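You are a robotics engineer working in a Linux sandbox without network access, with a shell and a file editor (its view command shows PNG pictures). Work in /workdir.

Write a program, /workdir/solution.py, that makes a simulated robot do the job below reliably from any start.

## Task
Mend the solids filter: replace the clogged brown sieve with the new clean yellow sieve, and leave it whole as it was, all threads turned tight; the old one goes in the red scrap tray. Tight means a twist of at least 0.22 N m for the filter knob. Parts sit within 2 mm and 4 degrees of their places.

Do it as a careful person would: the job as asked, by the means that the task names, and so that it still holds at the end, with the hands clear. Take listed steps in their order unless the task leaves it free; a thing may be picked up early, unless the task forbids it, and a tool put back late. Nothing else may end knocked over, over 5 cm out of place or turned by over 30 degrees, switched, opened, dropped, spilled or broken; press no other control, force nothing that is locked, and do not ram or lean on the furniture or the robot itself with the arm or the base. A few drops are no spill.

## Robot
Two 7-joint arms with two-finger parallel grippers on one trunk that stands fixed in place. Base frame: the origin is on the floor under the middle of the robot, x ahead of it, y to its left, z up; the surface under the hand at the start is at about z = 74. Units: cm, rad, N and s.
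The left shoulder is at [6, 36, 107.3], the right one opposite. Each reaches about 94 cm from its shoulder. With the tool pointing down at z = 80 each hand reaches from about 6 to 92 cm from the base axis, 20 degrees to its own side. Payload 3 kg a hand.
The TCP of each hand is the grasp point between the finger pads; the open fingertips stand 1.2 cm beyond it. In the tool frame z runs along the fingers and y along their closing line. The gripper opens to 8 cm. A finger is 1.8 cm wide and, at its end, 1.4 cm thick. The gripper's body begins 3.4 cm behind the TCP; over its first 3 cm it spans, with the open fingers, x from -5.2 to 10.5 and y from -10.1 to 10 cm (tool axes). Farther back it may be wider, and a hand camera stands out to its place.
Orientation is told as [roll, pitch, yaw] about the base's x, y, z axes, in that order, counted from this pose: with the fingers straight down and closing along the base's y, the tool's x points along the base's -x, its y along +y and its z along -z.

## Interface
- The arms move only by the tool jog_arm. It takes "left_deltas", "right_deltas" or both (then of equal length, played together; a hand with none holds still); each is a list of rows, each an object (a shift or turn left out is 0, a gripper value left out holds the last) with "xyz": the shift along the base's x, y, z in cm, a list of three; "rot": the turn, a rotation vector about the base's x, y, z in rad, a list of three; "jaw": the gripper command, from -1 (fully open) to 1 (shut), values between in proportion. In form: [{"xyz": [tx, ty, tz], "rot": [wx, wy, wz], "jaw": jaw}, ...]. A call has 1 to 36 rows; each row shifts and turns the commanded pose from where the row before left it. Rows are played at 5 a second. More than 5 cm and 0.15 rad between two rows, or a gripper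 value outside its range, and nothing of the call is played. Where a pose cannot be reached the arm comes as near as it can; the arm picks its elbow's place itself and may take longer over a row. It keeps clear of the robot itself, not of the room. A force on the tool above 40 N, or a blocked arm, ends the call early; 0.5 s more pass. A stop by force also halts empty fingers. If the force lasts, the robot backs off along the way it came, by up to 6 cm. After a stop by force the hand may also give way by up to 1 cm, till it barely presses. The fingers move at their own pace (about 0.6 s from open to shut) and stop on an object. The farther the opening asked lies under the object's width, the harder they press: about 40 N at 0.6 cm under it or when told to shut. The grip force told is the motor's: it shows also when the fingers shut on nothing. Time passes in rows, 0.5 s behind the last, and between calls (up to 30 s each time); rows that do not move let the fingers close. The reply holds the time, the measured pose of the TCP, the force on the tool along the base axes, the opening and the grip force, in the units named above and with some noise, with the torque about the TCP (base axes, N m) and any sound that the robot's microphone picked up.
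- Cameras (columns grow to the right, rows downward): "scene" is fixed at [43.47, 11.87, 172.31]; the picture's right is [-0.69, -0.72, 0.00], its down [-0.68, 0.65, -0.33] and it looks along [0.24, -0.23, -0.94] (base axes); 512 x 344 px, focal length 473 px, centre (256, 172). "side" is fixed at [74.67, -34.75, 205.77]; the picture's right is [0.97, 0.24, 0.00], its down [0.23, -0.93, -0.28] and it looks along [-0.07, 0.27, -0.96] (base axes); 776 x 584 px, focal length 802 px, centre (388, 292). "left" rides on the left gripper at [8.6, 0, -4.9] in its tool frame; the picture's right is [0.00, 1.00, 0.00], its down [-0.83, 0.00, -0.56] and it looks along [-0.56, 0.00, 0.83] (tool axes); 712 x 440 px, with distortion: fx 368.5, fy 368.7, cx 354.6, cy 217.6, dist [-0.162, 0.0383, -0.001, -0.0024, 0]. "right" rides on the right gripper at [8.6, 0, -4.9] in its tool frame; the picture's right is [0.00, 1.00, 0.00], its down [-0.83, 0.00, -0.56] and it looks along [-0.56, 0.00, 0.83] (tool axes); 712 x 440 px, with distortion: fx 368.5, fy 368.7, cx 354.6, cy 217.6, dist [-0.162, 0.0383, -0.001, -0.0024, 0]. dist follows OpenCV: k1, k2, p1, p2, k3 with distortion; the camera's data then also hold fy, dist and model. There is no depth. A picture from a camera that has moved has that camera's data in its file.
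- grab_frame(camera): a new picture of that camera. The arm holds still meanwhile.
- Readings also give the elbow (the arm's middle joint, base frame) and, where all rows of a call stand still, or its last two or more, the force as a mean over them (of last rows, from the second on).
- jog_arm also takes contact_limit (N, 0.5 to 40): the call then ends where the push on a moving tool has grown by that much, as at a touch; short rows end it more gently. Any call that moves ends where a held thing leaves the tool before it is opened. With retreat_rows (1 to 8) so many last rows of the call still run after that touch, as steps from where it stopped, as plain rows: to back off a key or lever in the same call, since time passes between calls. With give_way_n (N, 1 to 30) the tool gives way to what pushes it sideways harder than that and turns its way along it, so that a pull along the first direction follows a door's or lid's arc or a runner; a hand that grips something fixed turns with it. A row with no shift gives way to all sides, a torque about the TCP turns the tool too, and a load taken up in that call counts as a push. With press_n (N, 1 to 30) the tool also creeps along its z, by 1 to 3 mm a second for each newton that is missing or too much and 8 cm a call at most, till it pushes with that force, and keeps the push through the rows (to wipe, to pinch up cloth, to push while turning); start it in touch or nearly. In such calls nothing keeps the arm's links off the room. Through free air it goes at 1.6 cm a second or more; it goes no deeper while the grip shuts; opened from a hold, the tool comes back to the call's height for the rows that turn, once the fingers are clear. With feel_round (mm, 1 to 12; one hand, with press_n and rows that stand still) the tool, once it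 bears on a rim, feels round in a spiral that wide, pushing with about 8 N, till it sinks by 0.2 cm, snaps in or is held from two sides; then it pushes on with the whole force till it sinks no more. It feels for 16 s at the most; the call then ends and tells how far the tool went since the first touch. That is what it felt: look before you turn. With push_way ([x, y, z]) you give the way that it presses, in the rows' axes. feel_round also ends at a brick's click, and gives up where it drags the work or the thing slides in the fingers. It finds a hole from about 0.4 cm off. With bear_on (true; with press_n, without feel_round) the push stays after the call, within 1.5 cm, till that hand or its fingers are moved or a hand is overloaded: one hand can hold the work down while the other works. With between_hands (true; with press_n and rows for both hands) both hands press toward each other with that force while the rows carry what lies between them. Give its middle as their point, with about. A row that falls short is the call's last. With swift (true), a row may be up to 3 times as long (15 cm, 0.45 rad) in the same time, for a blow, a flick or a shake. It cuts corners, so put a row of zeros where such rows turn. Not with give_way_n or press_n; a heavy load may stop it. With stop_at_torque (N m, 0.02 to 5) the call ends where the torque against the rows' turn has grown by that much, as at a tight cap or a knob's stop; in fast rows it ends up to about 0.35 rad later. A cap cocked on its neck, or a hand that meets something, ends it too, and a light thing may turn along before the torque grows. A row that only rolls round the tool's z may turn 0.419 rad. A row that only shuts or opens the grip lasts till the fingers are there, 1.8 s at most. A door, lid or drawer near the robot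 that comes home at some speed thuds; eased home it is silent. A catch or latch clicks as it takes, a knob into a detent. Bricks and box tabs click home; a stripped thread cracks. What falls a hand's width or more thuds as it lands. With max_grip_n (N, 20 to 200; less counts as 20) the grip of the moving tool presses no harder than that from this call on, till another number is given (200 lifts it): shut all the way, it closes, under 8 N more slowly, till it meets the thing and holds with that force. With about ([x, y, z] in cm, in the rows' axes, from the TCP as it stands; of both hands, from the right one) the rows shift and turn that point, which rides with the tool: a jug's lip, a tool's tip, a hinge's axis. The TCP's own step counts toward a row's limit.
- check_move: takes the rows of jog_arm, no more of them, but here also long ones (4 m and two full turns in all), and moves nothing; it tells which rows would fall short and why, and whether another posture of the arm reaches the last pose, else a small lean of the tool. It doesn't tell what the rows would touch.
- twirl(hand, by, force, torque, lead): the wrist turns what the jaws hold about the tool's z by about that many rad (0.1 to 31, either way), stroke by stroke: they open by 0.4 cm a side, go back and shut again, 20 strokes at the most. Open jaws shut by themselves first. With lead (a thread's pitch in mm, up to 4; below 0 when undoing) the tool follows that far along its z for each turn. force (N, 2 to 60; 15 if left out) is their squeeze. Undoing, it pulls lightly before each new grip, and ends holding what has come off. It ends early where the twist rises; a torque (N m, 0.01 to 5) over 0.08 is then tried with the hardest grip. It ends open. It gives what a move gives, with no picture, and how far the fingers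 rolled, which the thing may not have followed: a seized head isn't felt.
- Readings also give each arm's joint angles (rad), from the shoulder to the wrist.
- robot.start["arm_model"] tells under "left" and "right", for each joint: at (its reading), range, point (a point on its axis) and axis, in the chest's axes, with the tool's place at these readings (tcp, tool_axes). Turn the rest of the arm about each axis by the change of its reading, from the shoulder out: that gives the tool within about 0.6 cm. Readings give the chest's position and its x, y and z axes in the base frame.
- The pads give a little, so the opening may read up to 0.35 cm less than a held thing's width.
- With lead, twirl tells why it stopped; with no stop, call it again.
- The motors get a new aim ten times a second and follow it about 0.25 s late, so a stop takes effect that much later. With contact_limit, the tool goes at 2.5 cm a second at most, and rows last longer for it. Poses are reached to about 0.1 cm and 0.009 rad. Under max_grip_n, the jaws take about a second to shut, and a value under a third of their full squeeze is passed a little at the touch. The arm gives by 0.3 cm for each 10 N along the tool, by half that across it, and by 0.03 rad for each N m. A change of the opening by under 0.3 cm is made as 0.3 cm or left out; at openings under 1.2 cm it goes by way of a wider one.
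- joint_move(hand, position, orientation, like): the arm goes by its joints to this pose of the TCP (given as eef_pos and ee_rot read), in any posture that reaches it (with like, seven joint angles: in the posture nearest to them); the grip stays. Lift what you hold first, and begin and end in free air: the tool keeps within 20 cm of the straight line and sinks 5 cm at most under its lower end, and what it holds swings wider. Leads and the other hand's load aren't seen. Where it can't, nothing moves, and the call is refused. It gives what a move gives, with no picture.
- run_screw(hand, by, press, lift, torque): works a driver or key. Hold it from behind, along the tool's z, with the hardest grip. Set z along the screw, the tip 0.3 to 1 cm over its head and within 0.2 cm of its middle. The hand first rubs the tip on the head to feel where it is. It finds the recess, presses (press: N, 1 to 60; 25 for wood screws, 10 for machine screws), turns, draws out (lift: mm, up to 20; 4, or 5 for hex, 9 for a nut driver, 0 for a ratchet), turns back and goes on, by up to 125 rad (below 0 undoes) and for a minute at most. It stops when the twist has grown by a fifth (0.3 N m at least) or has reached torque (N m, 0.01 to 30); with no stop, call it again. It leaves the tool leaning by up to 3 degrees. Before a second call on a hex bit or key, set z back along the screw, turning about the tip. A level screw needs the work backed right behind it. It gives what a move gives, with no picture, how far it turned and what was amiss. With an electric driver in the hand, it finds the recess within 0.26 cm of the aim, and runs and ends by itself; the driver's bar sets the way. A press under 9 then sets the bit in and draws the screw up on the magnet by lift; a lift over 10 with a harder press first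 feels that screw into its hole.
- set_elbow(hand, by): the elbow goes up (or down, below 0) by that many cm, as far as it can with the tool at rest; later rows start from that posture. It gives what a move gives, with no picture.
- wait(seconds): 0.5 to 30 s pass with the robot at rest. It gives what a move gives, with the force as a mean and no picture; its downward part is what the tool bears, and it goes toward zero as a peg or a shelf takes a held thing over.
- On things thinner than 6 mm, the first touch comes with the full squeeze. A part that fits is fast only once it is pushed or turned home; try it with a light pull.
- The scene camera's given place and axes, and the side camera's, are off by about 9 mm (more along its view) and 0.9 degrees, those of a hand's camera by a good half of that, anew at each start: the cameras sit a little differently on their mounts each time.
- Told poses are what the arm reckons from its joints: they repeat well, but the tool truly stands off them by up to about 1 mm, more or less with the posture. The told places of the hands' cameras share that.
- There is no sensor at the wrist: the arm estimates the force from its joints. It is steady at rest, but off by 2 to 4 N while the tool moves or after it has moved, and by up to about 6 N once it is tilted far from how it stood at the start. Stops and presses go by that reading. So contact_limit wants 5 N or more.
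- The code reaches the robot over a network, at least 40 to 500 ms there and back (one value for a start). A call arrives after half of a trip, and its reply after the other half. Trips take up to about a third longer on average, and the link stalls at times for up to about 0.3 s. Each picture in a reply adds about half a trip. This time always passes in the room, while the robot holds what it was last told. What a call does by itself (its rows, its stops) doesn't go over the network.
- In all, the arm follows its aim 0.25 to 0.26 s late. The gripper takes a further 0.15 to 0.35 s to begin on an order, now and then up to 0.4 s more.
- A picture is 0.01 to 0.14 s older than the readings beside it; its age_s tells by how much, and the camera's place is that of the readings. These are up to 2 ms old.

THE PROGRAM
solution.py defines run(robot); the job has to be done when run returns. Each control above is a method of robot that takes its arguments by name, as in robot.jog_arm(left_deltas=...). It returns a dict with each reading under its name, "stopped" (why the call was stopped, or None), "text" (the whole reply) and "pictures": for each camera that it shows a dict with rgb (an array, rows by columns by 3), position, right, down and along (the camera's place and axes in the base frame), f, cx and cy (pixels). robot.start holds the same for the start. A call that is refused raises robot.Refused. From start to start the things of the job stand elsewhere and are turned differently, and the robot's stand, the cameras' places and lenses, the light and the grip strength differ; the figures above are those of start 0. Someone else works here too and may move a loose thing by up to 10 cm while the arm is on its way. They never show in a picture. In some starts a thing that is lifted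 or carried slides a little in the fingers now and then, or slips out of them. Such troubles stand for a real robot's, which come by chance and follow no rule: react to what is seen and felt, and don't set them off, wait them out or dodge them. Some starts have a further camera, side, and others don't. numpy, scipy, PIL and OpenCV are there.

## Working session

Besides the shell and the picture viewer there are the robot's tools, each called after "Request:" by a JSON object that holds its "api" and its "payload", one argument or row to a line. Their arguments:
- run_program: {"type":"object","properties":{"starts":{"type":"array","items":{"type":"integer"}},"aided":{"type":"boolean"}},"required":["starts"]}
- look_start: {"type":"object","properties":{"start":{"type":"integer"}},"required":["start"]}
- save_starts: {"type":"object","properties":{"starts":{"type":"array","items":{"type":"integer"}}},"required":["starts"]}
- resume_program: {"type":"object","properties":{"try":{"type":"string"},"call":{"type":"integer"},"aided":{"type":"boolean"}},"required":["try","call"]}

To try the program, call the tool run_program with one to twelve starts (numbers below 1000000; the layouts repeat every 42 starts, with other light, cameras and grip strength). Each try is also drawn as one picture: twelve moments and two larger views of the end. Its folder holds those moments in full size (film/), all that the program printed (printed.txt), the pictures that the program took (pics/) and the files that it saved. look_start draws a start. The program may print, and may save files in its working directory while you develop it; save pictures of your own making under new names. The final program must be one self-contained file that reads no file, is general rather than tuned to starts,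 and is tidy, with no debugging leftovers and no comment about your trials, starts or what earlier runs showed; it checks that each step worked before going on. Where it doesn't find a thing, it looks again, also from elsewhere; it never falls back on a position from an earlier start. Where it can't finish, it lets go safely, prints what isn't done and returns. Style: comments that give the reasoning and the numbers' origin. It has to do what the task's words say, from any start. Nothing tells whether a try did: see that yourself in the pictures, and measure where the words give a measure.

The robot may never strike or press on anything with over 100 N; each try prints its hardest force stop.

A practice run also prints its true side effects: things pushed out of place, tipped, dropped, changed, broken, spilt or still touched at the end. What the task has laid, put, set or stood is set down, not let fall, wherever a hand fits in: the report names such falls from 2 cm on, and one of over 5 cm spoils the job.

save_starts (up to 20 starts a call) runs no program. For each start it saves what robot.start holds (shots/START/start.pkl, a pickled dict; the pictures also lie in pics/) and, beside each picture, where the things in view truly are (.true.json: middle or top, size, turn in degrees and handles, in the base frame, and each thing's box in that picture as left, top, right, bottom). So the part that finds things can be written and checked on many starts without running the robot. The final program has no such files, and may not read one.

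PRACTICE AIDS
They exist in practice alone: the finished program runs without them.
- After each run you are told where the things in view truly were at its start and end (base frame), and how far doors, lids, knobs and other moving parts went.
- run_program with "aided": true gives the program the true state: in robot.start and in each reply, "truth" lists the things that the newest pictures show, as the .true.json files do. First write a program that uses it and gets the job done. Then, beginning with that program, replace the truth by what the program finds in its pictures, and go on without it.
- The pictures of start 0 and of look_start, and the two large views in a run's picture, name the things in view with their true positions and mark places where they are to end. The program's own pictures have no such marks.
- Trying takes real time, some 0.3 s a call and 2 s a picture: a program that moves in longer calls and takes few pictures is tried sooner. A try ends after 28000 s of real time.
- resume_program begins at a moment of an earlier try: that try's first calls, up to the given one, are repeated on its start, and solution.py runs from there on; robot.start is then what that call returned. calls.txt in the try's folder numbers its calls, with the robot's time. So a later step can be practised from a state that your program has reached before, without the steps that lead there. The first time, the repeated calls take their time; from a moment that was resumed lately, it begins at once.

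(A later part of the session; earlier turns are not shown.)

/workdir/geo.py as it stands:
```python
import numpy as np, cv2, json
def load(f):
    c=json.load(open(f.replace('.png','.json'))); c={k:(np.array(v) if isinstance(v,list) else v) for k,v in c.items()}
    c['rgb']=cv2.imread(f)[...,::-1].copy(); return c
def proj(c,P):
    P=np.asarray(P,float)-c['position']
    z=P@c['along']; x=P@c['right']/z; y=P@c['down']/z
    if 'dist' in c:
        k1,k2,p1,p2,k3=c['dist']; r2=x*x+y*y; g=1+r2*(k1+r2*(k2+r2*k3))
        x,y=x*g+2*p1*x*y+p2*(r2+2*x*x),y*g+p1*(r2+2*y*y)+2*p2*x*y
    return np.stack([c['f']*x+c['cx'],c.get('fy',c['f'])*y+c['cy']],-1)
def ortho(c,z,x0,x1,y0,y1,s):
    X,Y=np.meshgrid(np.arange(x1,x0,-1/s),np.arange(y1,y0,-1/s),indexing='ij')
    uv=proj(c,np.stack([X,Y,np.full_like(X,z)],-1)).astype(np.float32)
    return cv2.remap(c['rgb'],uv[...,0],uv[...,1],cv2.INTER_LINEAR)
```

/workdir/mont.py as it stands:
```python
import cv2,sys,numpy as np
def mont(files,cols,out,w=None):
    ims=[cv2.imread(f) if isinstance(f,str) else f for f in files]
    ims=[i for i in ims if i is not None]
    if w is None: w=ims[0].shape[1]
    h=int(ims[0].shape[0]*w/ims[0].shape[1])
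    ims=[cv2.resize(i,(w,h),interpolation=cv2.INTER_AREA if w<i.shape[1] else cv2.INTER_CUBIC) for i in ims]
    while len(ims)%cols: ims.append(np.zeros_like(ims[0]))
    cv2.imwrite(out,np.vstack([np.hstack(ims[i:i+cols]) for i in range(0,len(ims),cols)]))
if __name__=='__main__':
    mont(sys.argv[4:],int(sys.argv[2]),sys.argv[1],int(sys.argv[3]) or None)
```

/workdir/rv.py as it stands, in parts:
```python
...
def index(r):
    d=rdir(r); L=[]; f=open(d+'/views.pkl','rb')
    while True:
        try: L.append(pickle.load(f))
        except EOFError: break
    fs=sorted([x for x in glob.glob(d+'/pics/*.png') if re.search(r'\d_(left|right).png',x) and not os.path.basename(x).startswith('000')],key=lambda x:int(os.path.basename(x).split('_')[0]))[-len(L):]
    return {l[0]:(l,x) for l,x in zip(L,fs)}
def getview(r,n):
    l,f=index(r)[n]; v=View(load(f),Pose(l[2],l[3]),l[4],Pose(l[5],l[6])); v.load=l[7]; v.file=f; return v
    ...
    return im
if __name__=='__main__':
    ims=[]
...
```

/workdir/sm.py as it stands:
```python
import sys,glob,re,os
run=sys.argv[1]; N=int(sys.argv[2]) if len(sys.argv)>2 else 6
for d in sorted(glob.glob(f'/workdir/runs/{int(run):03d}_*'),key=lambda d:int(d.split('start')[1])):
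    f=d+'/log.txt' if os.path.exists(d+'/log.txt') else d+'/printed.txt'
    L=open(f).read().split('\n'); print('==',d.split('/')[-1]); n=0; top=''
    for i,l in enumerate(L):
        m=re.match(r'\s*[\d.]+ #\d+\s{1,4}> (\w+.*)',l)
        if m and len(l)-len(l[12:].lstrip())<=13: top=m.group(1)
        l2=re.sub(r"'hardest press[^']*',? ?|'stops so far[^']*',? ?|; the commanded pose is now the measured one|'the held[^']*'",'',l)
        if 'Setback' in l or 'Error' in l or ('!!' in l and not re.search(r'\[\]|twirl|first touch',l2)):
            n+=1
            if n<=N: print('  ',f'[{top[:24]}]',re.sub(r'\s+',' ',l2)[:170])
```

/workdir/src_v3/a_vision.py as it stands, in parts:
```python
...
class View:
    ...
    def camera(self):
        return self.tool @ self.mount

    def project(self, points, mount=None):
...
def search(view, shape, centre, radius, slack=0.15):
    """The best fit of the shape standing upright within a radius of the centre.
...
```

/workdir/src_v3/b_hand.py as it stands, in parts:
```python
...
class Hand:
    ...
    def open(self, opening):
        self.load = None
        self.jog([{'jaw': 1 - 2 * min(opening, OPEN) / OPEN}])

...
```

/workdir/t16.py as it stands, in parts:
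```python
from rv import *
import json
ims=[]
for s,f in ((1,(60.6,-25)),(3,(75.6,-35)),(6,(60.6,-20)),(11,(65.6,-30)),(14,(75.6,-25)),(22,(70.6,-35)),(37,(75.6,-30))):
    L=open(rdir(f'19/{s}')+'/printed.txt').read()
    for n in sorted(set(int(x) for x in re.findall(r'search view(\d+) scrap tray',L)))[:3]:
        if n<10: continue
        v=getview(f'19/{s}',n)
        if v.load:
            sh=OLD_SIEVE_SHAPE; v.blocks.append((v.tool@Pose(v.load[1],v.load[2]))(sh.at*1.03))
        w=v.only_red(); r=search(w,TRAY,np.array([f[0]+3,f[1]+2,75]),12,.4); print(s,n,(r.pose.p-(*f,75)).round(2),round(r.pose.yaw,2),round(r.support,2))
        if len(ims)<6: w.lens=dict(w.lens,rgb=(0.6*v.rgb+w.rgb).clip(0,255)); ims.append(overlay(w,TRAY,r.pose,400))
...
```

Request:
{"api": "run_program", "payload": {
  "starts": [1,200,201,202,203,204,205,206,207,208,209,210],
  "aided": true
}}

```text
start 1: the program ran to its end; ended at 757 s after 404 calls; force stops 0; side effects: none; picture: runs/026_start1/film.png
truly, at the start (base frame, cm): clean yellow sieve middle [52.9, 14.7, 77.4], turned 58.0 degrees; blue baffle middle [63.1, -1.5, 83.1], turned -90.0 degrees; clear filter lid middle [63.1, -1.5, 84.5], turned -90.0 degrees; filter knob middle [63.1, -1.5, 87.0], turned -90.0 degrees; clogged brown sieve middle [63.1, -1.5, 79.8], turned -90.0 degrees; filter scrap top [60.6, -25.0, 75.4], turned -90.0 degrees; red scrap tray middle [60.6, -25.0, 76.5], turned -90.0 degrees; solids filter bowl middle [63.1, -1.5, 81.2], turned -90.0 degrees
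truly, at the end (base frame, cm): clean yellow sieve middle [63.1, -1.5, 79.8], turned 36.0 degrees; blue baffle middle [63.1, -1.5, 83.1], turned -91.0 degrees; clear filter lid middle [63.1, -1.5, 84.5], turned -91.0 degrees; filter knob middle [63.1, -1.5, 87.0], turned -87.0 degrees; clogged brown sieve middle [60.6, -25.0, 77.8], turned -125.0 degrees; filter scrap top [60.6, -25.0, 75.4], turned -90.0 degrees
#309 Setback: the lid has slipped out of the fingers.
#404 The filter is mended.
#404 real s 1096 sim s 756.8

start 200: the program ran to its end; ended at 770 s after 387 calls; force stops 0; side effects: none; picture: runs/026_start200/film.png
truly, at the start (base frame, cm): clean yellow sieve middle [69.6, 31.2, 77.4], turned 0.0 degrees; blue baffle middle [68.1, 3.5, 83.1], turned -90.0 degrees; clear filter lid middle [68.1, 3.5, 84.5], turned -90.0 degrees; filter knob middle [68.1, 3.5, 87.0], turned -90.0 degrees; clogged brown sieve middle [68.1, 3.5, 79.8], turned -90.0 degrees; filter scrap top [65.6, -20.0, 75.4], turned -90.0 degrees; red scrap tray middle [65.6, -20.0, 76.5], turned -90.0 degrees; solids filter bowl middle [68.1, 3.5, 81.2], turned -90.0 degrees; work board middle [71.1, 3.5, 74.8], turned -90.0 degrees
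truly, at the end (base frame, cm): clean yellow sieve middle [68.0, 3.5, 79.8], turned -24.0 degrees; blue baffle middle [68.1, 3.5, 83.1], turned -91.0 degrees; clear filter lid middle [68.1, 3.5, 84.5], turned -91.0 degrees; filter knob middle [68.1, 3.5, 87.0], turned 83.0 degrees; clogged brown sieve middle [65.7, -20.1, 77.8], turned -110.0 degrees; filter scrap top [65.6, -20.0, 75.4], turned -90.0 degrees
#387 The filter is mended.
#387 real s 1055 sim s 769.5

start 201: the program ran to its end; ended at 718 s after 396 calls; force stops 0; side effects: none; picture: runs/026_start201/film.png
truly, at the start (base frame, cm): clean yellow sieve middle [51.3, 18.9, 77.4], turned -102.0 degrees; blue baffle middle [63.1, -1.5, 83.1], turned -90.0 degrees; clear filter lid middle [63.1, -1.5, 84.5], turned -90.0 degrees; filter knob middle [63.1, -1.5, 87.0], turned -90.0 degrees; clogged brown sieve middle [63.1, -1.5, 79.8], turned -90.0 degrees; filter scrap top [60.6, -25.0, 75.4], turned -90.0 degrees; red scrap tray middle [60.6, -25.0, 76.5], turned -90.0 degrees; solids filter bowl middle [63.1, -1.5, 81.2], turned -90.0 degrees
truly, at the end (base frame, cm): clean yellow sieve middle [63.1, -1.6, 79.8], turned -131.0 degrees; blue baffle middle [63.2, -1.5, 83.1], turned -91.0 degrees; clear filter lid middle [63.1, -1.5, 84.5], turned -91.0 degrees; filter knob middle [63.1, -1.5, 87.0], turned 46.0 degrees; clogged brown sieve middle [60.7, -25.0, 77.8], turned -124.0 degrees; filter scrap top [60.6, -25.0, 75.4], turned -90.0 degrees
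#132 Setback: the knob has slipped out of the fingers.
#396 The filter is mended.
#396 real s 1085 sim s 717.9

start 202: the program ran to its end; ended at 830 s after 368 calls; force stops 0; side effects: none; picture: runs/026_start202/film.png
truly, at the start (base frame, cm): clean yellow sieve middle [79.7, 23.9, 77.4], turned -175.0 degrees; blue baffle middle [78.1, -6.5, 83.1], turned -90.0 degrees; clear filter lid middle [78.1, -6.5, 84.5], turned -90.0 degrees; filter knob middle [78.1, -6.5, 87.0], turned -90.0 degrees; clogged brown sieve middle [78.1, -6.5, 79.8], turned -90.0 degrees; filter scrap top [75.6, -30.0, 75.4], turned -90.0 degrees; solids filter bowl middle [78.1, -6.5, 81.2], turned -90.0 degrees; red scrap tray middle [75.6, -30.0, 76.5], turned -90.0 degrees; work board middle [81.1, -6.5, 74.8], turned -90.0 degrees
truly, at the end (base frame, cm): clean yellow sieve middle [78.1, -6.5, 79.8], turned 146.0 degrees; blue baffle middle [78.1, -6.5, 83.1], turned -95.0 degrees; clear filter lid middle [78.1, -6.6, 84.5], turned -87.0 degrees; filter knob middle [78.1, -6.5, 87.0], turned 17.0 degrees; clogged brown sieve middle [75.7, -30.1, 77.8], turned -107.0 degrees; filter scrap top [75.6, -30.0, 75.4], turned -90.0 degrees
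#368 The filter is mended.
#368 real s 1102 sim s 829.6

start 203: the program ran to its end; ended at 681 s after 385 calls; force stops 0; side effects: none; picture: runs/026_start203/film.png
truly, at the start (base frame, cm): clean yellow sieve middle [64.8, 32.8, 77.4], turned 104.0 degrees; blue baffle middle [68.1, 3.5, 83.1], turned -90.0 degrees; clear filter lid middle [68.1, 3.5, 84.5], turned -90.0 degrees; filter knob middle [68.1, 3.5, 87.0], turned -90.0 degrees; clogged brown sieve middle [68.1, 3.5, 79.8], turned -90.0 degrees; filter scrap top [65.6, -20.0, 75.4], turned -90.0 degrees; red scrap tray middle [65.6, -20.0, 76.5], turned -90.0 degrees; solids filter bowl middle [68.1, 3.5, 81.2], turned -90.0 degrees; work board middle [71.1, 3.5, 74.8], turned -90.0 degrees
truly, at the end (base frame, cm): clean yellow sieve middle [68.1, 3.5, 79.8], turned 63.0 degrees; blue baffle middle [68.1, 3.5, 83.1], turned -91.0 degrees; clear filter lid middle [68.1, 3.5, 84.5], turned -91.0 degrees; filter knob middle [68.1, 3.5, 87.0], turned 137.0 degrees; clogged brown sieve middle [65.6, -20.0, 77.8], turned -112.0 degrees; filter scrap top [65.6, -20.0, 75.4], turned -90.0 degrees
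#385 The filter is mended.
#385 real s 1006 sim s 680.8

start 204: the program ran to its end; ended at 719 s after 399 calls; force stops 0; side effects: none; picture: runs/026_start204/film.png
truly, at the start (base frame, cm): clean yellow sieve middle [66.0, 21.8, 77.4], turned 104.0 degrees; blue baffle middle [68.1, -6.5, 83.1], turned -90.0 degrees; clear filter lid middle [68.1, -6.5, 84.5], turned -90.0 degrees; filter knob middle [68.1, -6.5, 87.0], turned -90.0 degrees; clogged brown sieve middle [68.1, -6.5, 79.8], turned -90.0 degrees; filter scrap top [65.6, -30.0, 75.4], turned -90.0 degrees; red scrap tray middle [65.6, -30.0, 76.5], turned -90.0 degrees; solids filter bowl middle [68.1, -6.5, 81.2], turned -90.0 degrees; work board middle [71.1, -6.5, 74.8], turned -90.0 degrees
truly, at the end (base frame, cm): clean yellow sieve middle [68.1, -6.5, 79.8], turned 89.0 degrees; blue baffle middle [68.1, -6.5, 83.1], turned -91.0 degrees; clear filter lid middle [68.1, -6.5, 84.5], turned -91.0 degrees; filter knob middle [68.1, -6.5, 87.0], turned -3.0 degrees; clogged brown sieve middle [65.7, -30.1, 77.8], turned -124.0 degrees; filter scrap top [65.6, -30.0, 75.4], turned -90.0 degrees
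#241 Setback: the yellow sieve has slipped out of the fingers.
#399 The filter is mended.
#399 real s 1048 sim s 719.3

start 205: the program ran to its end; ended at 707 s after 376 calls; force stops 0; side effects: none; picture: runs/026_start205/film.png
truly, at the start (base frame, cm): clean yellow sieve middle [80.1, 19.2, 77.4], turned -21.0 degrees; blue baffle middle [78.1, -6.5, 83.1], turned -90.0 degrees; clear filter lid middle [78.1, -6.5, 84.5], turned -90.0 degrees; filter knob middle [78.1, -6.5, 87.0], turned -90.0 degrees; clogged brown sieve middle [78.1, -6.5, 79.8], turned -90.0 degrees; filter scrap top [75.6, -30.0, 75.4], turned -90.0 degrees; red scrap tray middle [75.6, -30.0, 76.5], turned -90.0 degrees; solids filter bowl middle [78.1, -6.5, 81.2], turned -90.0 degrees
truly, at the end (base frame, cm): clean yellow sieve middle [78.1, -6.5, 79.8], turned -54.0 degrees; blue baffle middle [78.0, -6.5, 83.1], turned -90.0 degrees; clear filter lid middle [78.1, -6.5, 84.5], turned -83.0 degrees; filter knob middle [78.1, -6.5, 87.0], turned 90.0 degrees; clogged brown sieve middle [75.7, -30.1, 77.8], turned -107.0 degrees; filter scrap top [75.6, -30.0, 75.4], turned -90.0 degrees
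#376 The filter is mended.
#376 real s 1030 sim s 707.4

start 206: the program ran to its end; ended at 682 s after 391 calls; force stops 0; side effects: none; picture: runs/026_start206/film.png
truly, at the start (base frame, cm): clean yellow sieve middle [61.9, 20.2, 77.4], turned 64.0 degrees; blue baffle middle [73.1, 3.5, 83.1], turned -90.0 degrees; clear filter lid middle [73.1, 3.5, 84.5], turned -90.0 degrees; filter knob middle [73.1, 3.5, 87.0], turned -90.0 degrees; clogged brown sieve middle [73.1, 3.5, 79.8], turned -90.0 degrees; filter scrap top [70.6, -20.0, 75.4], turned -90.0 degrees; red scrap tray middle [70.6, -20.0, 76.5], turned -90.0 degrees; solids filter bowl middle [73.1, 3.5, 81.2], turned -90.0 degrees
truly, at the end (base frame, cm): clean yellow sieve middle [73.1, 3.5, 79.8], turned 39.0 degrees; blue baffle middle [73.1, 3.4, 83.1], turned -91.0 degrees; clear filter lid middle [73.1, 3.5, 84.5], turned -94.0 degrees; filter knob middle [73.1, 3.5, 87.0], turned 108.0 degrees; clogged brown sieve middle [70.7, -20.1, 77.8], turned -107.0 degrees; filter scrap top [70.6, -20.0, 75.4], turned -90.0 degrees
#391 The filter is mended.
#391 real s 991 sim s 682.4

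start 207: the program ran to its end; ended at 672 s after 369 calls; force stops 0; side effects: none; picture: runs/026_start207/film.png
truly, at the start (base frame, cm): clean yellow sieve middle [65.3, 14.9, 77.4], turned 161.0 degrees; blue baffle middle [73.1, -6.5, 83.1], turned -90.0 degrees; clear filter lid middle [73.1, -6.5, 84.5], turned -90.0 degrees; filter knob middle [73.1, -6.5, 87.0], turned -90.0 degrees; clogged brown sieve middle [73.1, -6.5, 79.8], turned -90.0 degrees; filter scrap top [70.6, -30.0, 75.4], turned -90.0 degrees; red scrap tray middle [70.6, -30.0, 76.5], turned -90.0 degrees; solids filter bowl middle [73.1, -6.5, 81.2], turned -90.0 degrees
truly, at the end (base frame, cm): clean yellow sieve middle [73.1, -6.5, 79.8], turned 142.0 degrees; blue baffle middle [73.1, -6.5, 83.1], turned -90.0 degrees; clear filter lid middle [73.1, -6.5, 84.5], turned -92.0 degrees; filter knob middle [73.1, -6.5, 87.0], turned -61.0 degrees; clogged brown sieve middle [70.7, -30.1, 77.8], turned -108.0 degrees; filter scrap top [70.6, -30.0, 75.4], turned -90.0 degrees
#369 The filter is mended.
#369 real s 1016 sim s 672.3

start 208: the program ran to its end; ended at 709 s after 371 calls; force stops 0; side effects: none; picture: runs/026_start208/film.png
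truly, at the start (base frame, cm): clean yellow sieve middle [62.7, 21.5, 77.4], turned 106.0 degrees; blue baffle middle [73.1, -6.5, 83.1], turned -90.0 degrees; clear filter lid middle [73.1, -6.5, 84.5], turned -90.0 degrees; filter knob middle [73.1, -6.5, 87.0], turned -90.0 degrees; clogged brown sieve middle [73.1, -6.5, 79.8], turned -90.0 degrees; filter scrap top [70.6, -30.0, 75.4], turned -90.0 degrees; solids filter bowl middle [73.1, -6.5, 81.2], turned -90.0 degrees; red scrap tray middle [70.6, -30.0, 76.5], turned -90.0 degrees; work board middle [76.1, -6.5, 74.8], turned -90.0 degrees
truly, at the end (base frame, cm): clean yellow sieve middle [73.1, -6.5, 79.8], turned 72.0 degrees; blue baffle middle [73.1, -6.5, 83.1], turned -91.0 degrees; clear filter lid middle [73.1, -6.6, 84.5], turned -91.0 degrees; filter knob middle [73.1, -6.5, 87.0], turned -36.0 degrees; clogged brown sieve middle [70.7, -30.1, 77.8], turned -108.0 degrees; filter scrap top [70.6, -30.0, 75.4], turned -90.0 degrees
#371 The filter is mended.
#371 real s 1051 sim s 709.3

start 209: the program ran to its end; ended at 794 s after 382 calls; force stops 0; side effects: none; picture: runs/026_start209/film.png
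truly, at the start (base frame, cm): clean yellow sieve middle [79.2, 27.6, 77.4], turned 28.0 degrees; blue baffle middle [78.1, 3.5, 83.1], turned -90.0 degrees; clear filter lid middle [78.1, 3.5, 84.5], turned -90.0 degrees; filter knob middle [78.1, 3.5, 87.0], turned -90.0 degrees; clogged brown sieve middle [78.1, 3.5, 79.8], turned -90.0 degrees; filter scrap top [75.6, -20.0, 75.4], turned -90.0 degrees; red scrap tray middle [75.6, -20.0, 76.5], turned -90.0 degrees; solids filter bowl middle [78.1, 3.5, 81.2], turned -90.0 degrees; work board middle [81.1, 3.5, 74.8], turned -90.0 degrees
truly, at the end (base frame, cm): clean yellow sieve middle [78.1, 3.5, 79.8], turned 10.0 degrees; blue baffle middle [78.1, 3.5, 83.1], turned -91.0 degrees; clear filter lid middle [78.1, 3.5, 84.5], turned -93.0 degrees; filter knob middle [78.1, 3.5, 87.0], turned 166.0 degrees; clogged brown sieve middle [75.6, -20.0, 77.8], turned -120.0 degrees; filter scrap top [75.6, -20.0, 75.4], turned -90.0 degrees
#382 The filter is mended.
#382 real s 1087 sim s 793.4

start 210: the program ran to its end; ended at 708 s after 398 calls; force stops 0; side effects: none; picture: runs/026_start210/film.png
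truly, at the start (base frame, cm): clean yellow sieve middle [58.2, 18.1, 77.4], turned -152.0 degrees; blue baffle middle [68.1, -1.5, 83.1], turned -90.0 degrees; clear filter lid middle [68.1, -1.5, 84.5], turned -90.0 degrees; filter knob middle [68.1, -1.5, 87.0], turned -90.0 degrees; clogged brown sieve middle [68.1, -1.5, 79.8], turned -90.0 degrees; filter scrap top [65.6, -25.0, 75.4], turned -90.0 degrees; red scrap tray middle [65.6, -25.0, 76.5], turned -90.0 degrees
truly, at the end (base frame, cm): clean yellow sieve middle [68.1, -1.5, 79.8], turned -177.0 degrees; blue baffle middle [68.1, -1.5, 83.1], turned -88.0 degrees; clear filter lid middle [68.1, -1.5, 84.5], turned -86.0 degrees; filter knob middle [68.1, -1.5, 87.0], turned -43.0 degrees; clogged brown sieve middle [65.6, -25.0, 77.8], turned -108.0 degrees; filter scrap top [65.6, -25.0, 75.4], turned -90.0 degrees
#398 The filter is mended.
#398 real s 1099 sim s 707.6
```

```bash
cd /workdir && for s in 1 201 204; do echo == $s; grep -n -B6 -A22 "Setback" runs/026_start$s/log.txt | grep -v "search\|line_up" | cut -c1-210 | head -24; done
```

```text
== 1
209- 434.8 #305   find_in view305 lid [41.18 10.55 73.98] 1.50 -> <[41.16 10.59 74.01] y0.000 t0.000> 
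211- 439.2 #307    feel_to 77.21 0.30 7 -> False | at [41.11, 10.61, 77.24] [0.0, -0.007, 0.0] F[-0.3, 0.2, 1.3] T[0.07, 0.14, 0.16] w5.38
212- 441.6 #308    shut -> None | at [41.1, 10.61, 77.23] [0.0, -0.007, 0.0] F[-0.3, 0.4, 1.4] T[0.05, 0.12, 0.16] w2.96
213- 441.6 #308   close_on lid <[41.16 10.59 74.01] y0.000 t0.000> <[41.16 10.59 77.21] y0.000 t0.000> -> None 
214- 443.0 #309   !! jog_arm ['stopped in row 3 (right hand): the held thing left the tool; the commanded pose is now the measured one']
215: 443.0 #309  Setback: the lid has slipped out of the fingers.
216- 443.0 #309  > back_off
217- 450.8 #311   feel_to 94.26 0.50 20 -> False | at [41.08, 10.58, 94.16] [0.0, -0.009, 0.0] F[-1.2, -0.7, 1.0] T[0.11, -0.13, -0.18] w3.67
218- 450.8 #311  > find_again
219- 450.8 #311   > locate lid 0.00
220- 453.7 #315       TRUE clear filter lid [41.2, 10.6, 75.6] -90.0 0
222- 453.7 #315    find_in view315 lid [41.09 10.6  74.96] 12.80 -> <[41.17 10.61 73.98] y0.000 t0.000> 
223- 453.7 #315  > take_loose lid
224- 453.7 #315   > locate lid 0.00
226- 457.0 #319    find_in view319 lid [41.17 10.61 73.98] 12.80 -> <[41.18 10.59 73.98] y0.000 t0.000> 
228- 460.6 #323   find_in view323 lid [41.18 10.59 73.98] 1.50 -> <[41.13 10.63 74.02] y0.000 t0.000> 
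230- 467.3 #327    feel_to 77.22 0.30 7 -> False | at [41.13, 10.59, 77.27] [0.0, -0.002, 0.0] F[-1.0, -0.5, 2.4] T[0.08, 0.04, -0.01] w5.38
231- 469.5 #328    shut -> None | at [41.12, 10.58, 77.26] [-0.002, -0.002, 0.0] F[-1.1, -0.6, 2.4] T[0.09, 0.03, -0.01] w2.96
232- 469.5 #328   close_on lid <[41.13 10.63 74.02] y0.000 t0.000> <[41.13 10.63 77.22] y0.000 t0.000> -> None 
233- 470.8 #329  > fit_on
234- 470.8 #329   > thread_on [[-1.  0.  0.]
235- [ 0.  1.  0.]
236- [ 0.  0. -1.]]
237- 476.1 #334        TRUE clear filter lid [63.1, -1.6, 90.1] -90.0 0
== 201
62- 192.2 #129     feel_to 88.95 0.15 7 -> False | at [63.13, -1.49, 88.95] [-0.004, -0.002, -2.396] F[-1.1, 0.0, -1.5] T[0.01, -0.17, -0.04] w3.66
63- 192.2 #129    comes_free 7 -> True 
64- 192.2 #129    > draw_off
65- 193.3 #130     feel_to 89.72 0.50 20 -> False | at [63.13, -1.51, 89.76] [-0.004, -0.002, -2.396] F[-1.0, 1.4, 0.2] T[-0.11, -0.14, -0.12] w3.66
66- 193.3 #130  > park
67- 198.7 #132   !! jog_arm ['heard: thud', 'stopped in row 23 (right hand): the held thing left the tool; the commanded pose is now the measured one']
68: 198.7 #132  Setback: the knob has slipped out of the fingers.
69- 198.7 #132  > back_off
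70- 200.0 #133  > find_again
71- 200.0 #133   > locate knob 0.00
72- 204.3 #138       TRUE blue baffle [63.1, -1.5, 83.1] -89.0 0
73- 204.3 #138       TRUE clear filter lid [63.1, -1.5, 84.5] -89.0 0
74- 204.3 #138       TRUE filter knob [45.8, -1.0, 74.8] 66.0 0
75- 204.3 #138       TRUE clogged brown sieve [63.1, -1.5, 79.8] -89.0 0
76- 204.3 #138       TRUE solids filter bowl [63.1, -1.5, 81.2] -89.0 0
78- 204.3 #138    find_in view138 knob [44.42 -1.51 74.92] 12.80 -> <[45.88 -1.03 73.92] y0.369 t0.000> 
79- 204.3 #138  > take_off_rod lid
80- 204.3 #138   > sight_filter 0.00
83- 210.3 #144   seated view144 lid -> <[63.1  -1.46 82.88] y0.000 t0.000> 
85- 216.4 #148    feel_to 86.02 0.30 7 -> False | at [63.14, -1.45, 86.02] [0.0, -0.005, 0.0] F[-1.9, -0.3, -0.1] T[-0.12, -0.25, 0.15] w4.8
86- 218.2 #149    shut -> None | at [63.14, -1.45, 86.02] [-0.006, -0.002, 0.0] F[-1.8, 1.0, 0.2] T[-0.22, -0.37, 0.05] w2.98
87- 218.2 #149   close_on lid <[63.13 -1.46 82.82] y0.000 t0.000> <[63.13 -1.46 86.02] y0.000 t0.000> -> None 
88- 219.8 #150    feel_to 86.72 0.15 12 -> False | at [63.1, -1.45, 86.71] [-0.006, 0.0, 0.0] F[-1.3, -0.1, -1.8] T[-0.05, -0.23, 0.03] w2.98
89- 219.8 #150   comes_free 12 -> True 
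== 204
164- 328.5 #239   close_on yellow sieve <[66.   21.82 74.98] y0.000 t0.000> <[65.86 21.68 80.13] y-2.334 t0.580> -> None 
165- 329.8 #240  > fit_on
166- 329.8 #240   > thread_on [[ 0.76  0.43  0.5 ]
167- [ 0.36 -0.9   0.23]
168- [ 0.55  0.   -0.84]]
169- 331.1 #241    !! jog_arm ['stopped in row 3 (left hand): the held thing left the tool; the commanded pose is now the measured one']
170: 331.1 #241  Setback: the yellow sieve has slipped out of the fingers.
171- 331.1 #241  > back_off
172- 332.8 #242  > find_again
173- 332.8 #242   > locate yellow sieve 0.58
174- 336.8 #247       TRUE clean yellow sieve [65.8, 21.8, 77.4] 110.0 0
176- 336.8 #247    find_in view247 yellow sieve [65.8  21.6  74.98] 12.80 -> <[65.83 21.83 74.98] y0.000 t0.000> 
177- 336.8 #247  > take_loose yellow sieve
178- 336.8 #247   > locate yellow sieve 0.58
180- 339.7 #251    find_in view251 yellow sieve [65.83 21.83 74.98] 12.80 -> <[65.81 21.82 74.98] y0.000 t0.000> 
182- 345.2 #257   find_in view257 yellow sieve [65.81 21.82 74.98] 1.50 -> <[65.84 21.79 74.98] y0.000 t0.000> 
184- 351.5 #261    feel_to 80.13 0.30 7 -> False | at [65.69, 21.68, 80.16] [0.002, 0.581, -2.332] F[-1.5, 1.4, 0.4] T[-0.01, -0.28, -0.13] w4.54
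185- 353.9 #262    shut -> None | at [65.69, 21.68, 80.18] [0.0, 0.581, -2.332] F[-1.5, 1.3, 0.4] T[0.03, -0.28, -0.13] w1.99
186- 353.9 #262   close_on yellow sieve <[65.84 21.79 74.98] y0.000 t0.000> <[65.7  21.65 80.13] y-2.334 t0.580> -> None 
187- 355.2 #263  > fit_on
188- 355.2 #263   > thread_on [[ 0.76  0.43  0.5 ]
189- [ 0.36 -0.9   0.23]
190- [ 0.55  0.   -0.84]]
191- 360.6 #268        TRUE clean yellow sieve [68.2, -6.4, 91.0] 90.0 0
```

```bash
cd /workdir && ls runs/025_start2/pics | sed -n 9,14p; f=$(ls runs/025_start2/pics/*right.json | sed -n 3p); cat $f | tr -d ' \n' | head -c 700; echo; python3 sm.py 26 5
```

```text
009_right.json
009_right.png
014_right.json
014_right.png
019_right.json
019_right.png
{"position":[77.24,-1.08,100.89],"right":[-0.5614,-0.8275,0.0018],"down":[-0.8274,0.5614,0.0151],"along":[-0.0135,0.0069,-0.9999],"f":368.5,"cx":354.6,"cy":217.6,"fy":368.7,"dist":[-0.162,0.0383,-0.001,-0.0024,0],"model":"radial","age_s":0.032}
== 026_start1
   [take_loose lid]  443.0 #309 !! jog_arm ['stopped in row 3 (right hand): the held thing left the tool']
   [take_loose lid]  443.0 #309 Setback: the lid has slipped out of the fingers.
== 026_start200
== 026_start201
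   [park]  198.7 #132 !! jog_arm ['heard: thud', 'stopped in row 23 (right hand): the held thing left the tool']
   [park]  198.7 #132 Setback: the knob has slipped out of the fingers.
== 026_start202
== 026_start203
== 026_start204
   [fit_on]  331.1 #241 !! jog_arm ['stopped in row 3 (left hand): the held thing left the tool']
   [fit_on]  331.1 #241 Setback: the yellow sieve has slipped out of the fingers.
== 026_start205
== 026_start206
== 026_start207
== 026_start208
== 026_start209
== 026_start210
```

```bash
cd /workdir && python3 - <<'E'
t=open('rv.py').read()
a=t.index("    fs=sorted([x"); b=t.index("def getview")
t=t[:a]+'''    import json
    fs=[(int(os.path.basename(x).split('_')[0]),x,np.array(json.load(open(x[:-4]+'.json'))['position'])) for x in glob.glob(d+'/pics/*.png') if re.search(r'\\d_(left|right).png',x)]
    out={}
    for l in L:
        p=l[2]+l[3]@np.array([8.6,0,-4.9])
        c=[f for f in fs if l[1] in os.path.basename(f[1]) and np.linalg.norm(f[2]-p)<.25]
        if c: out[l[0]]=(l,min(c,key=lambda f:abs(f[0]-l[0]))[1])
    return out
import functools; index=functools.lru_cache(None)(index)
'''+t[b:]
open('rv.py','w').write(t)
E
cat > t17.py <<'E'
from rv import *
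# list of odd landings: (start, name, centre, tilt, views)
def cases(run=25):
    out=[]
    for d in sorted(glob.glob(f'/workdir/runs/{run:03d}_*')):
        s=d.split('start')[1]; cur=None
        for l in open(d+'/log.txt'):
            m=re.search(r'LAND (.*) d .* tilt (\d+) \[(.*?)\] \[(.*?)\]',l)
            if m: cur=dict(run=f'{run}/{s}',name=m[1],tilt=int(m[2]),c=np.array(eval(m[4])),views=[]); out.append(cur)
            m=re.search(r'VIEW (\d+)',l)
            if m: cur['views'].append(int(m[1]))
    return [c for c in out if c['views']]
def crop(v,c,rad,size=330):
    uv=v.project(c); k=size/2/(rad*v.lens['f']/np.linalg.norm(c-v.camera.p))
    return cv2.warpAffine((255*(np.asarray(v.lens['rgb'])[...,::-1]/255.)**.7).astype('uint8'),np.array([[k,0,size/2-k*uv[0]],[0,k,size/2-k*uv[1]]]),(size,size),flags=cv2.INTER_CUBIC)
if __name__=='__main__':
    ims=[]
    for c in cases():
        if c['name'] in sys.argv[1:] and c['tilt']>=30:
            for n in c['views']:
                im=crop(getview(c['run'],n),c['c'],3.2 if c['name']=='knob' else 7); cv2.putText(im,f"{c['run']}:{n} t{c['tilt']}",(5,20),0,.6,(255,0,255),2); ims.append(im)
    mont(ims,6,'v/a.png')
E
python3 t17.py knob lid
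```

```text
(no output)
```

View /workdir/v/a.png

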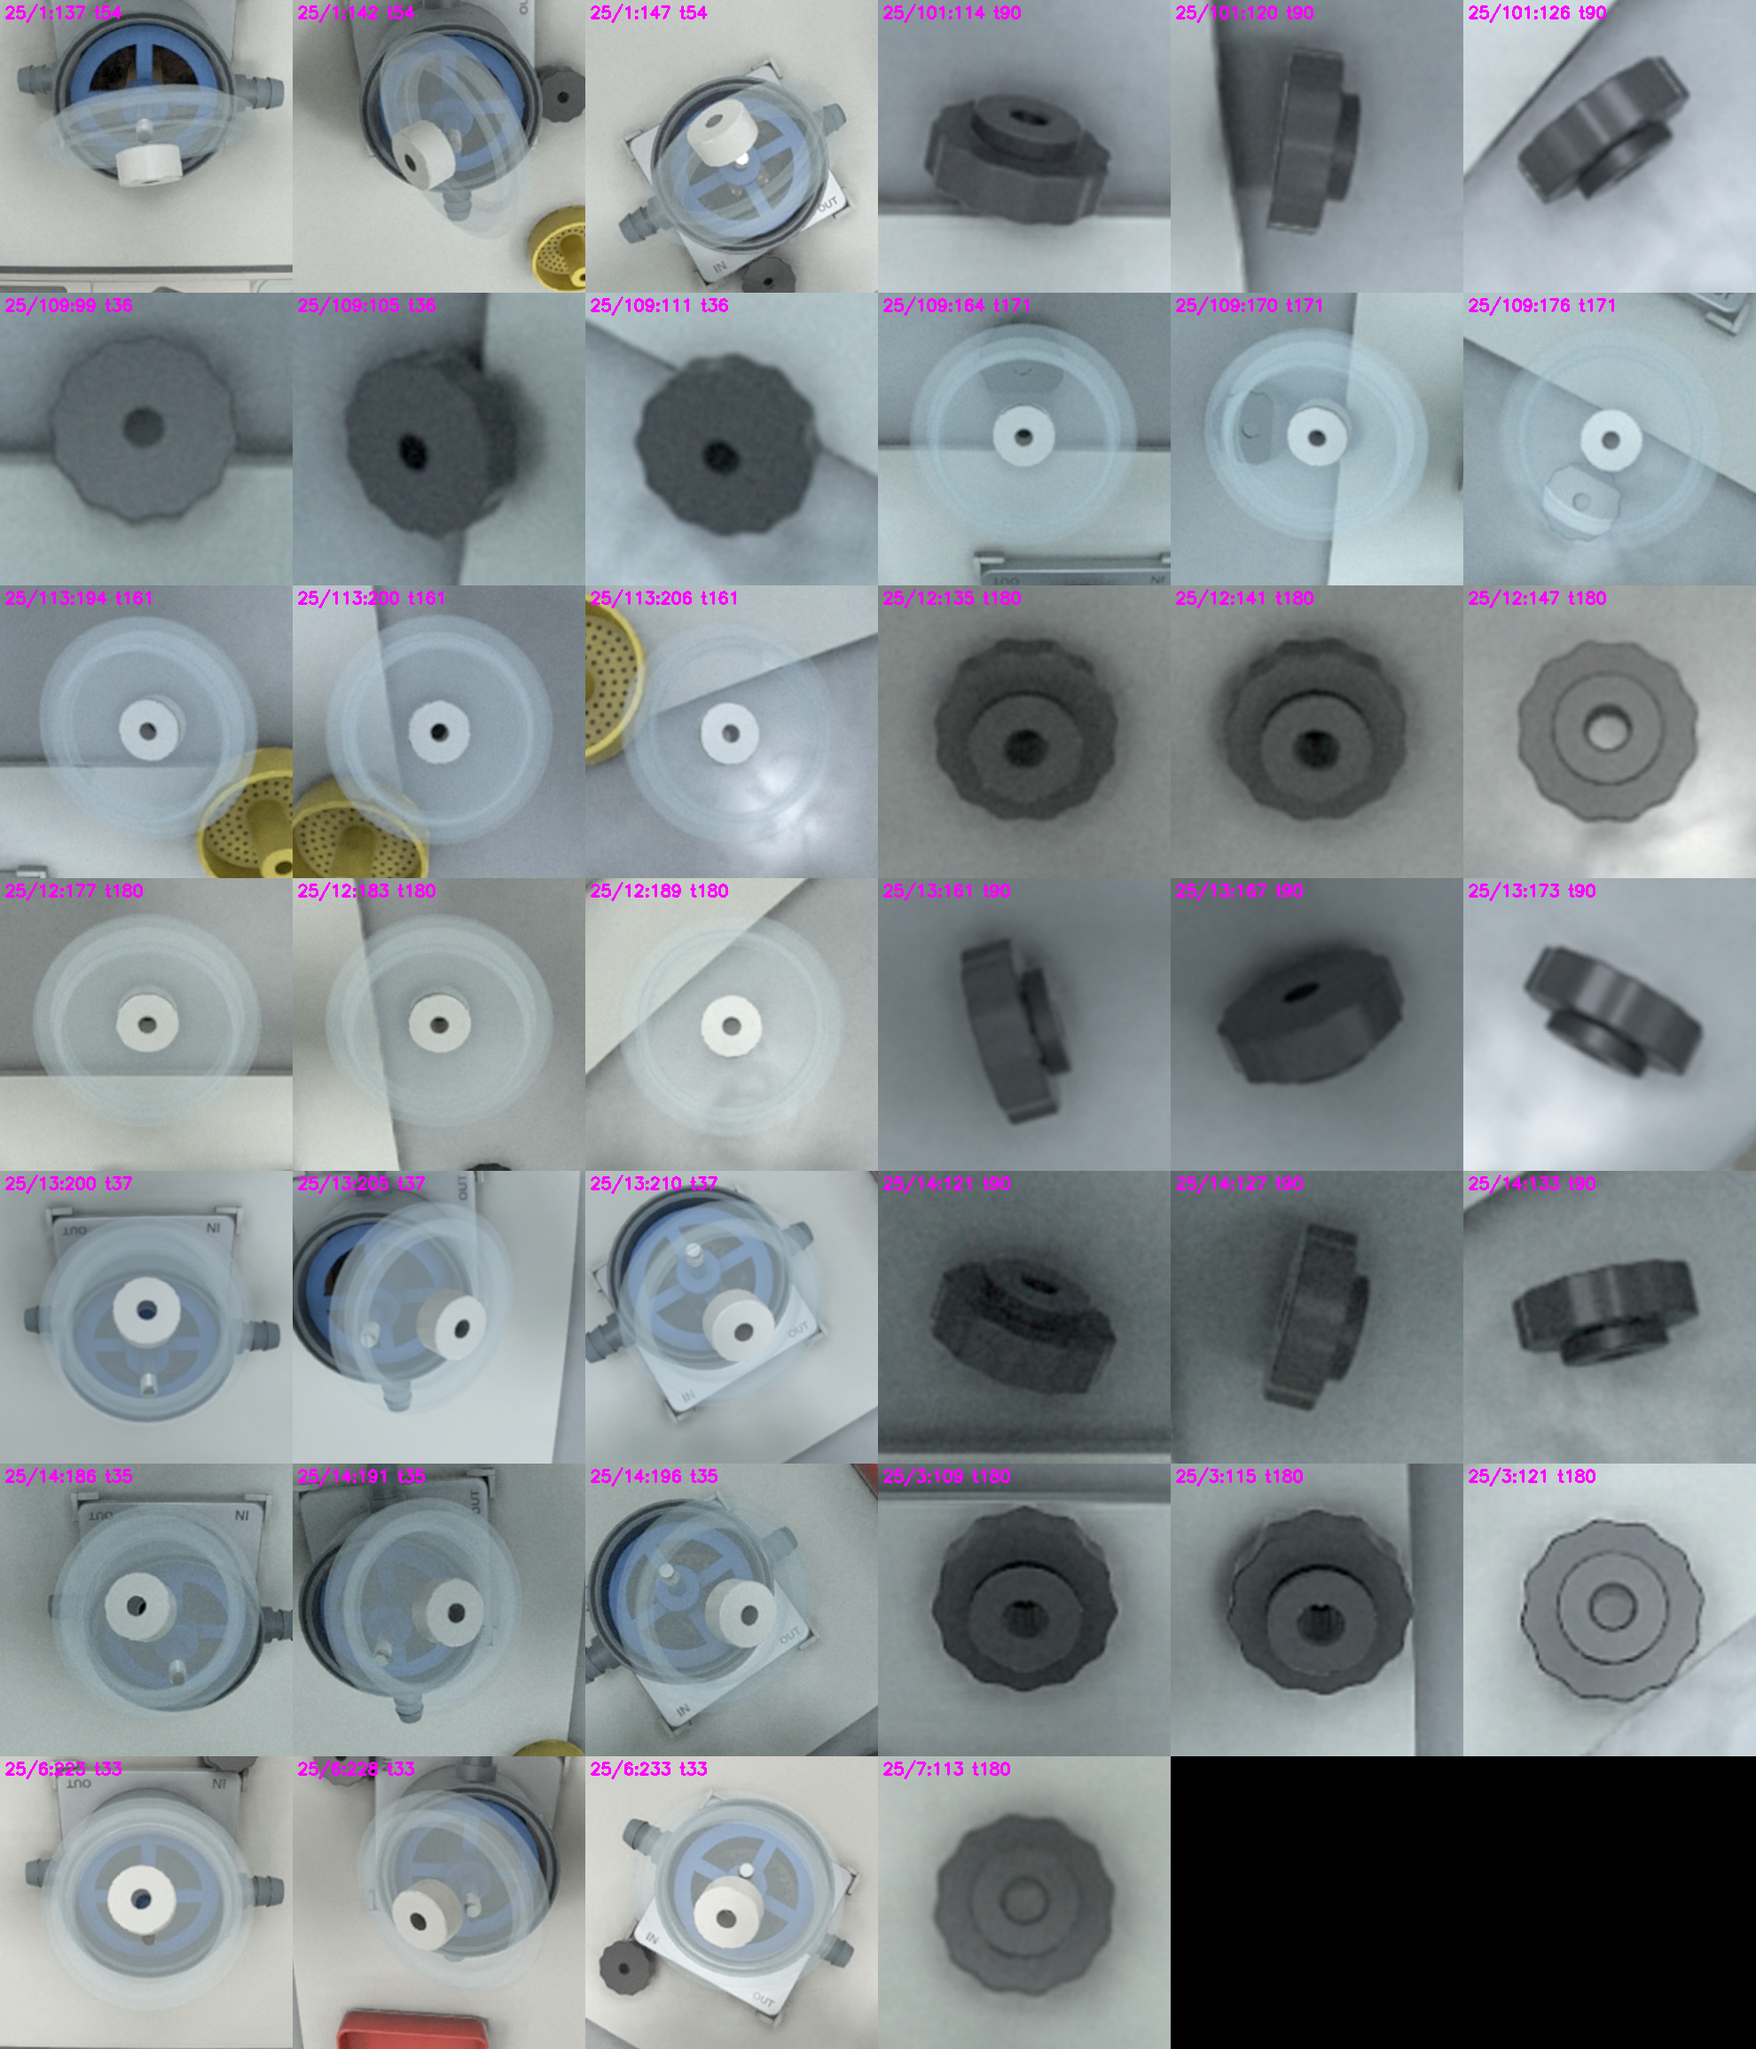

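```bash
cd /workdir && python3 t17.py baffle "brown sieve" "yellow sieve"
```

```text
Traceback (most recent call last):
  File "/workdir/t17.py", line 21, in <module>
    im=crop(getview(c['run'],n),c['c'],3.2 if c['name']=='knob' else 7); cv2.putText(im,f"{c['run']}:{n} t{c['tilt']}",(5,20),0,.6,(255,0,255),2); ims.append(im)
            ~~~~~~~^^^^^^^^^^^^
  File "/workdir/rv.py", line 23, in getview
    l,f=index(r)[n]; v=View(load(f),Pose(l[2],l[3]),l[4],Pose(l[5],l[6])); v.load=l[7]; v.file=f; return v
        ~~~~~~~~^^^
KeyError: 215
```

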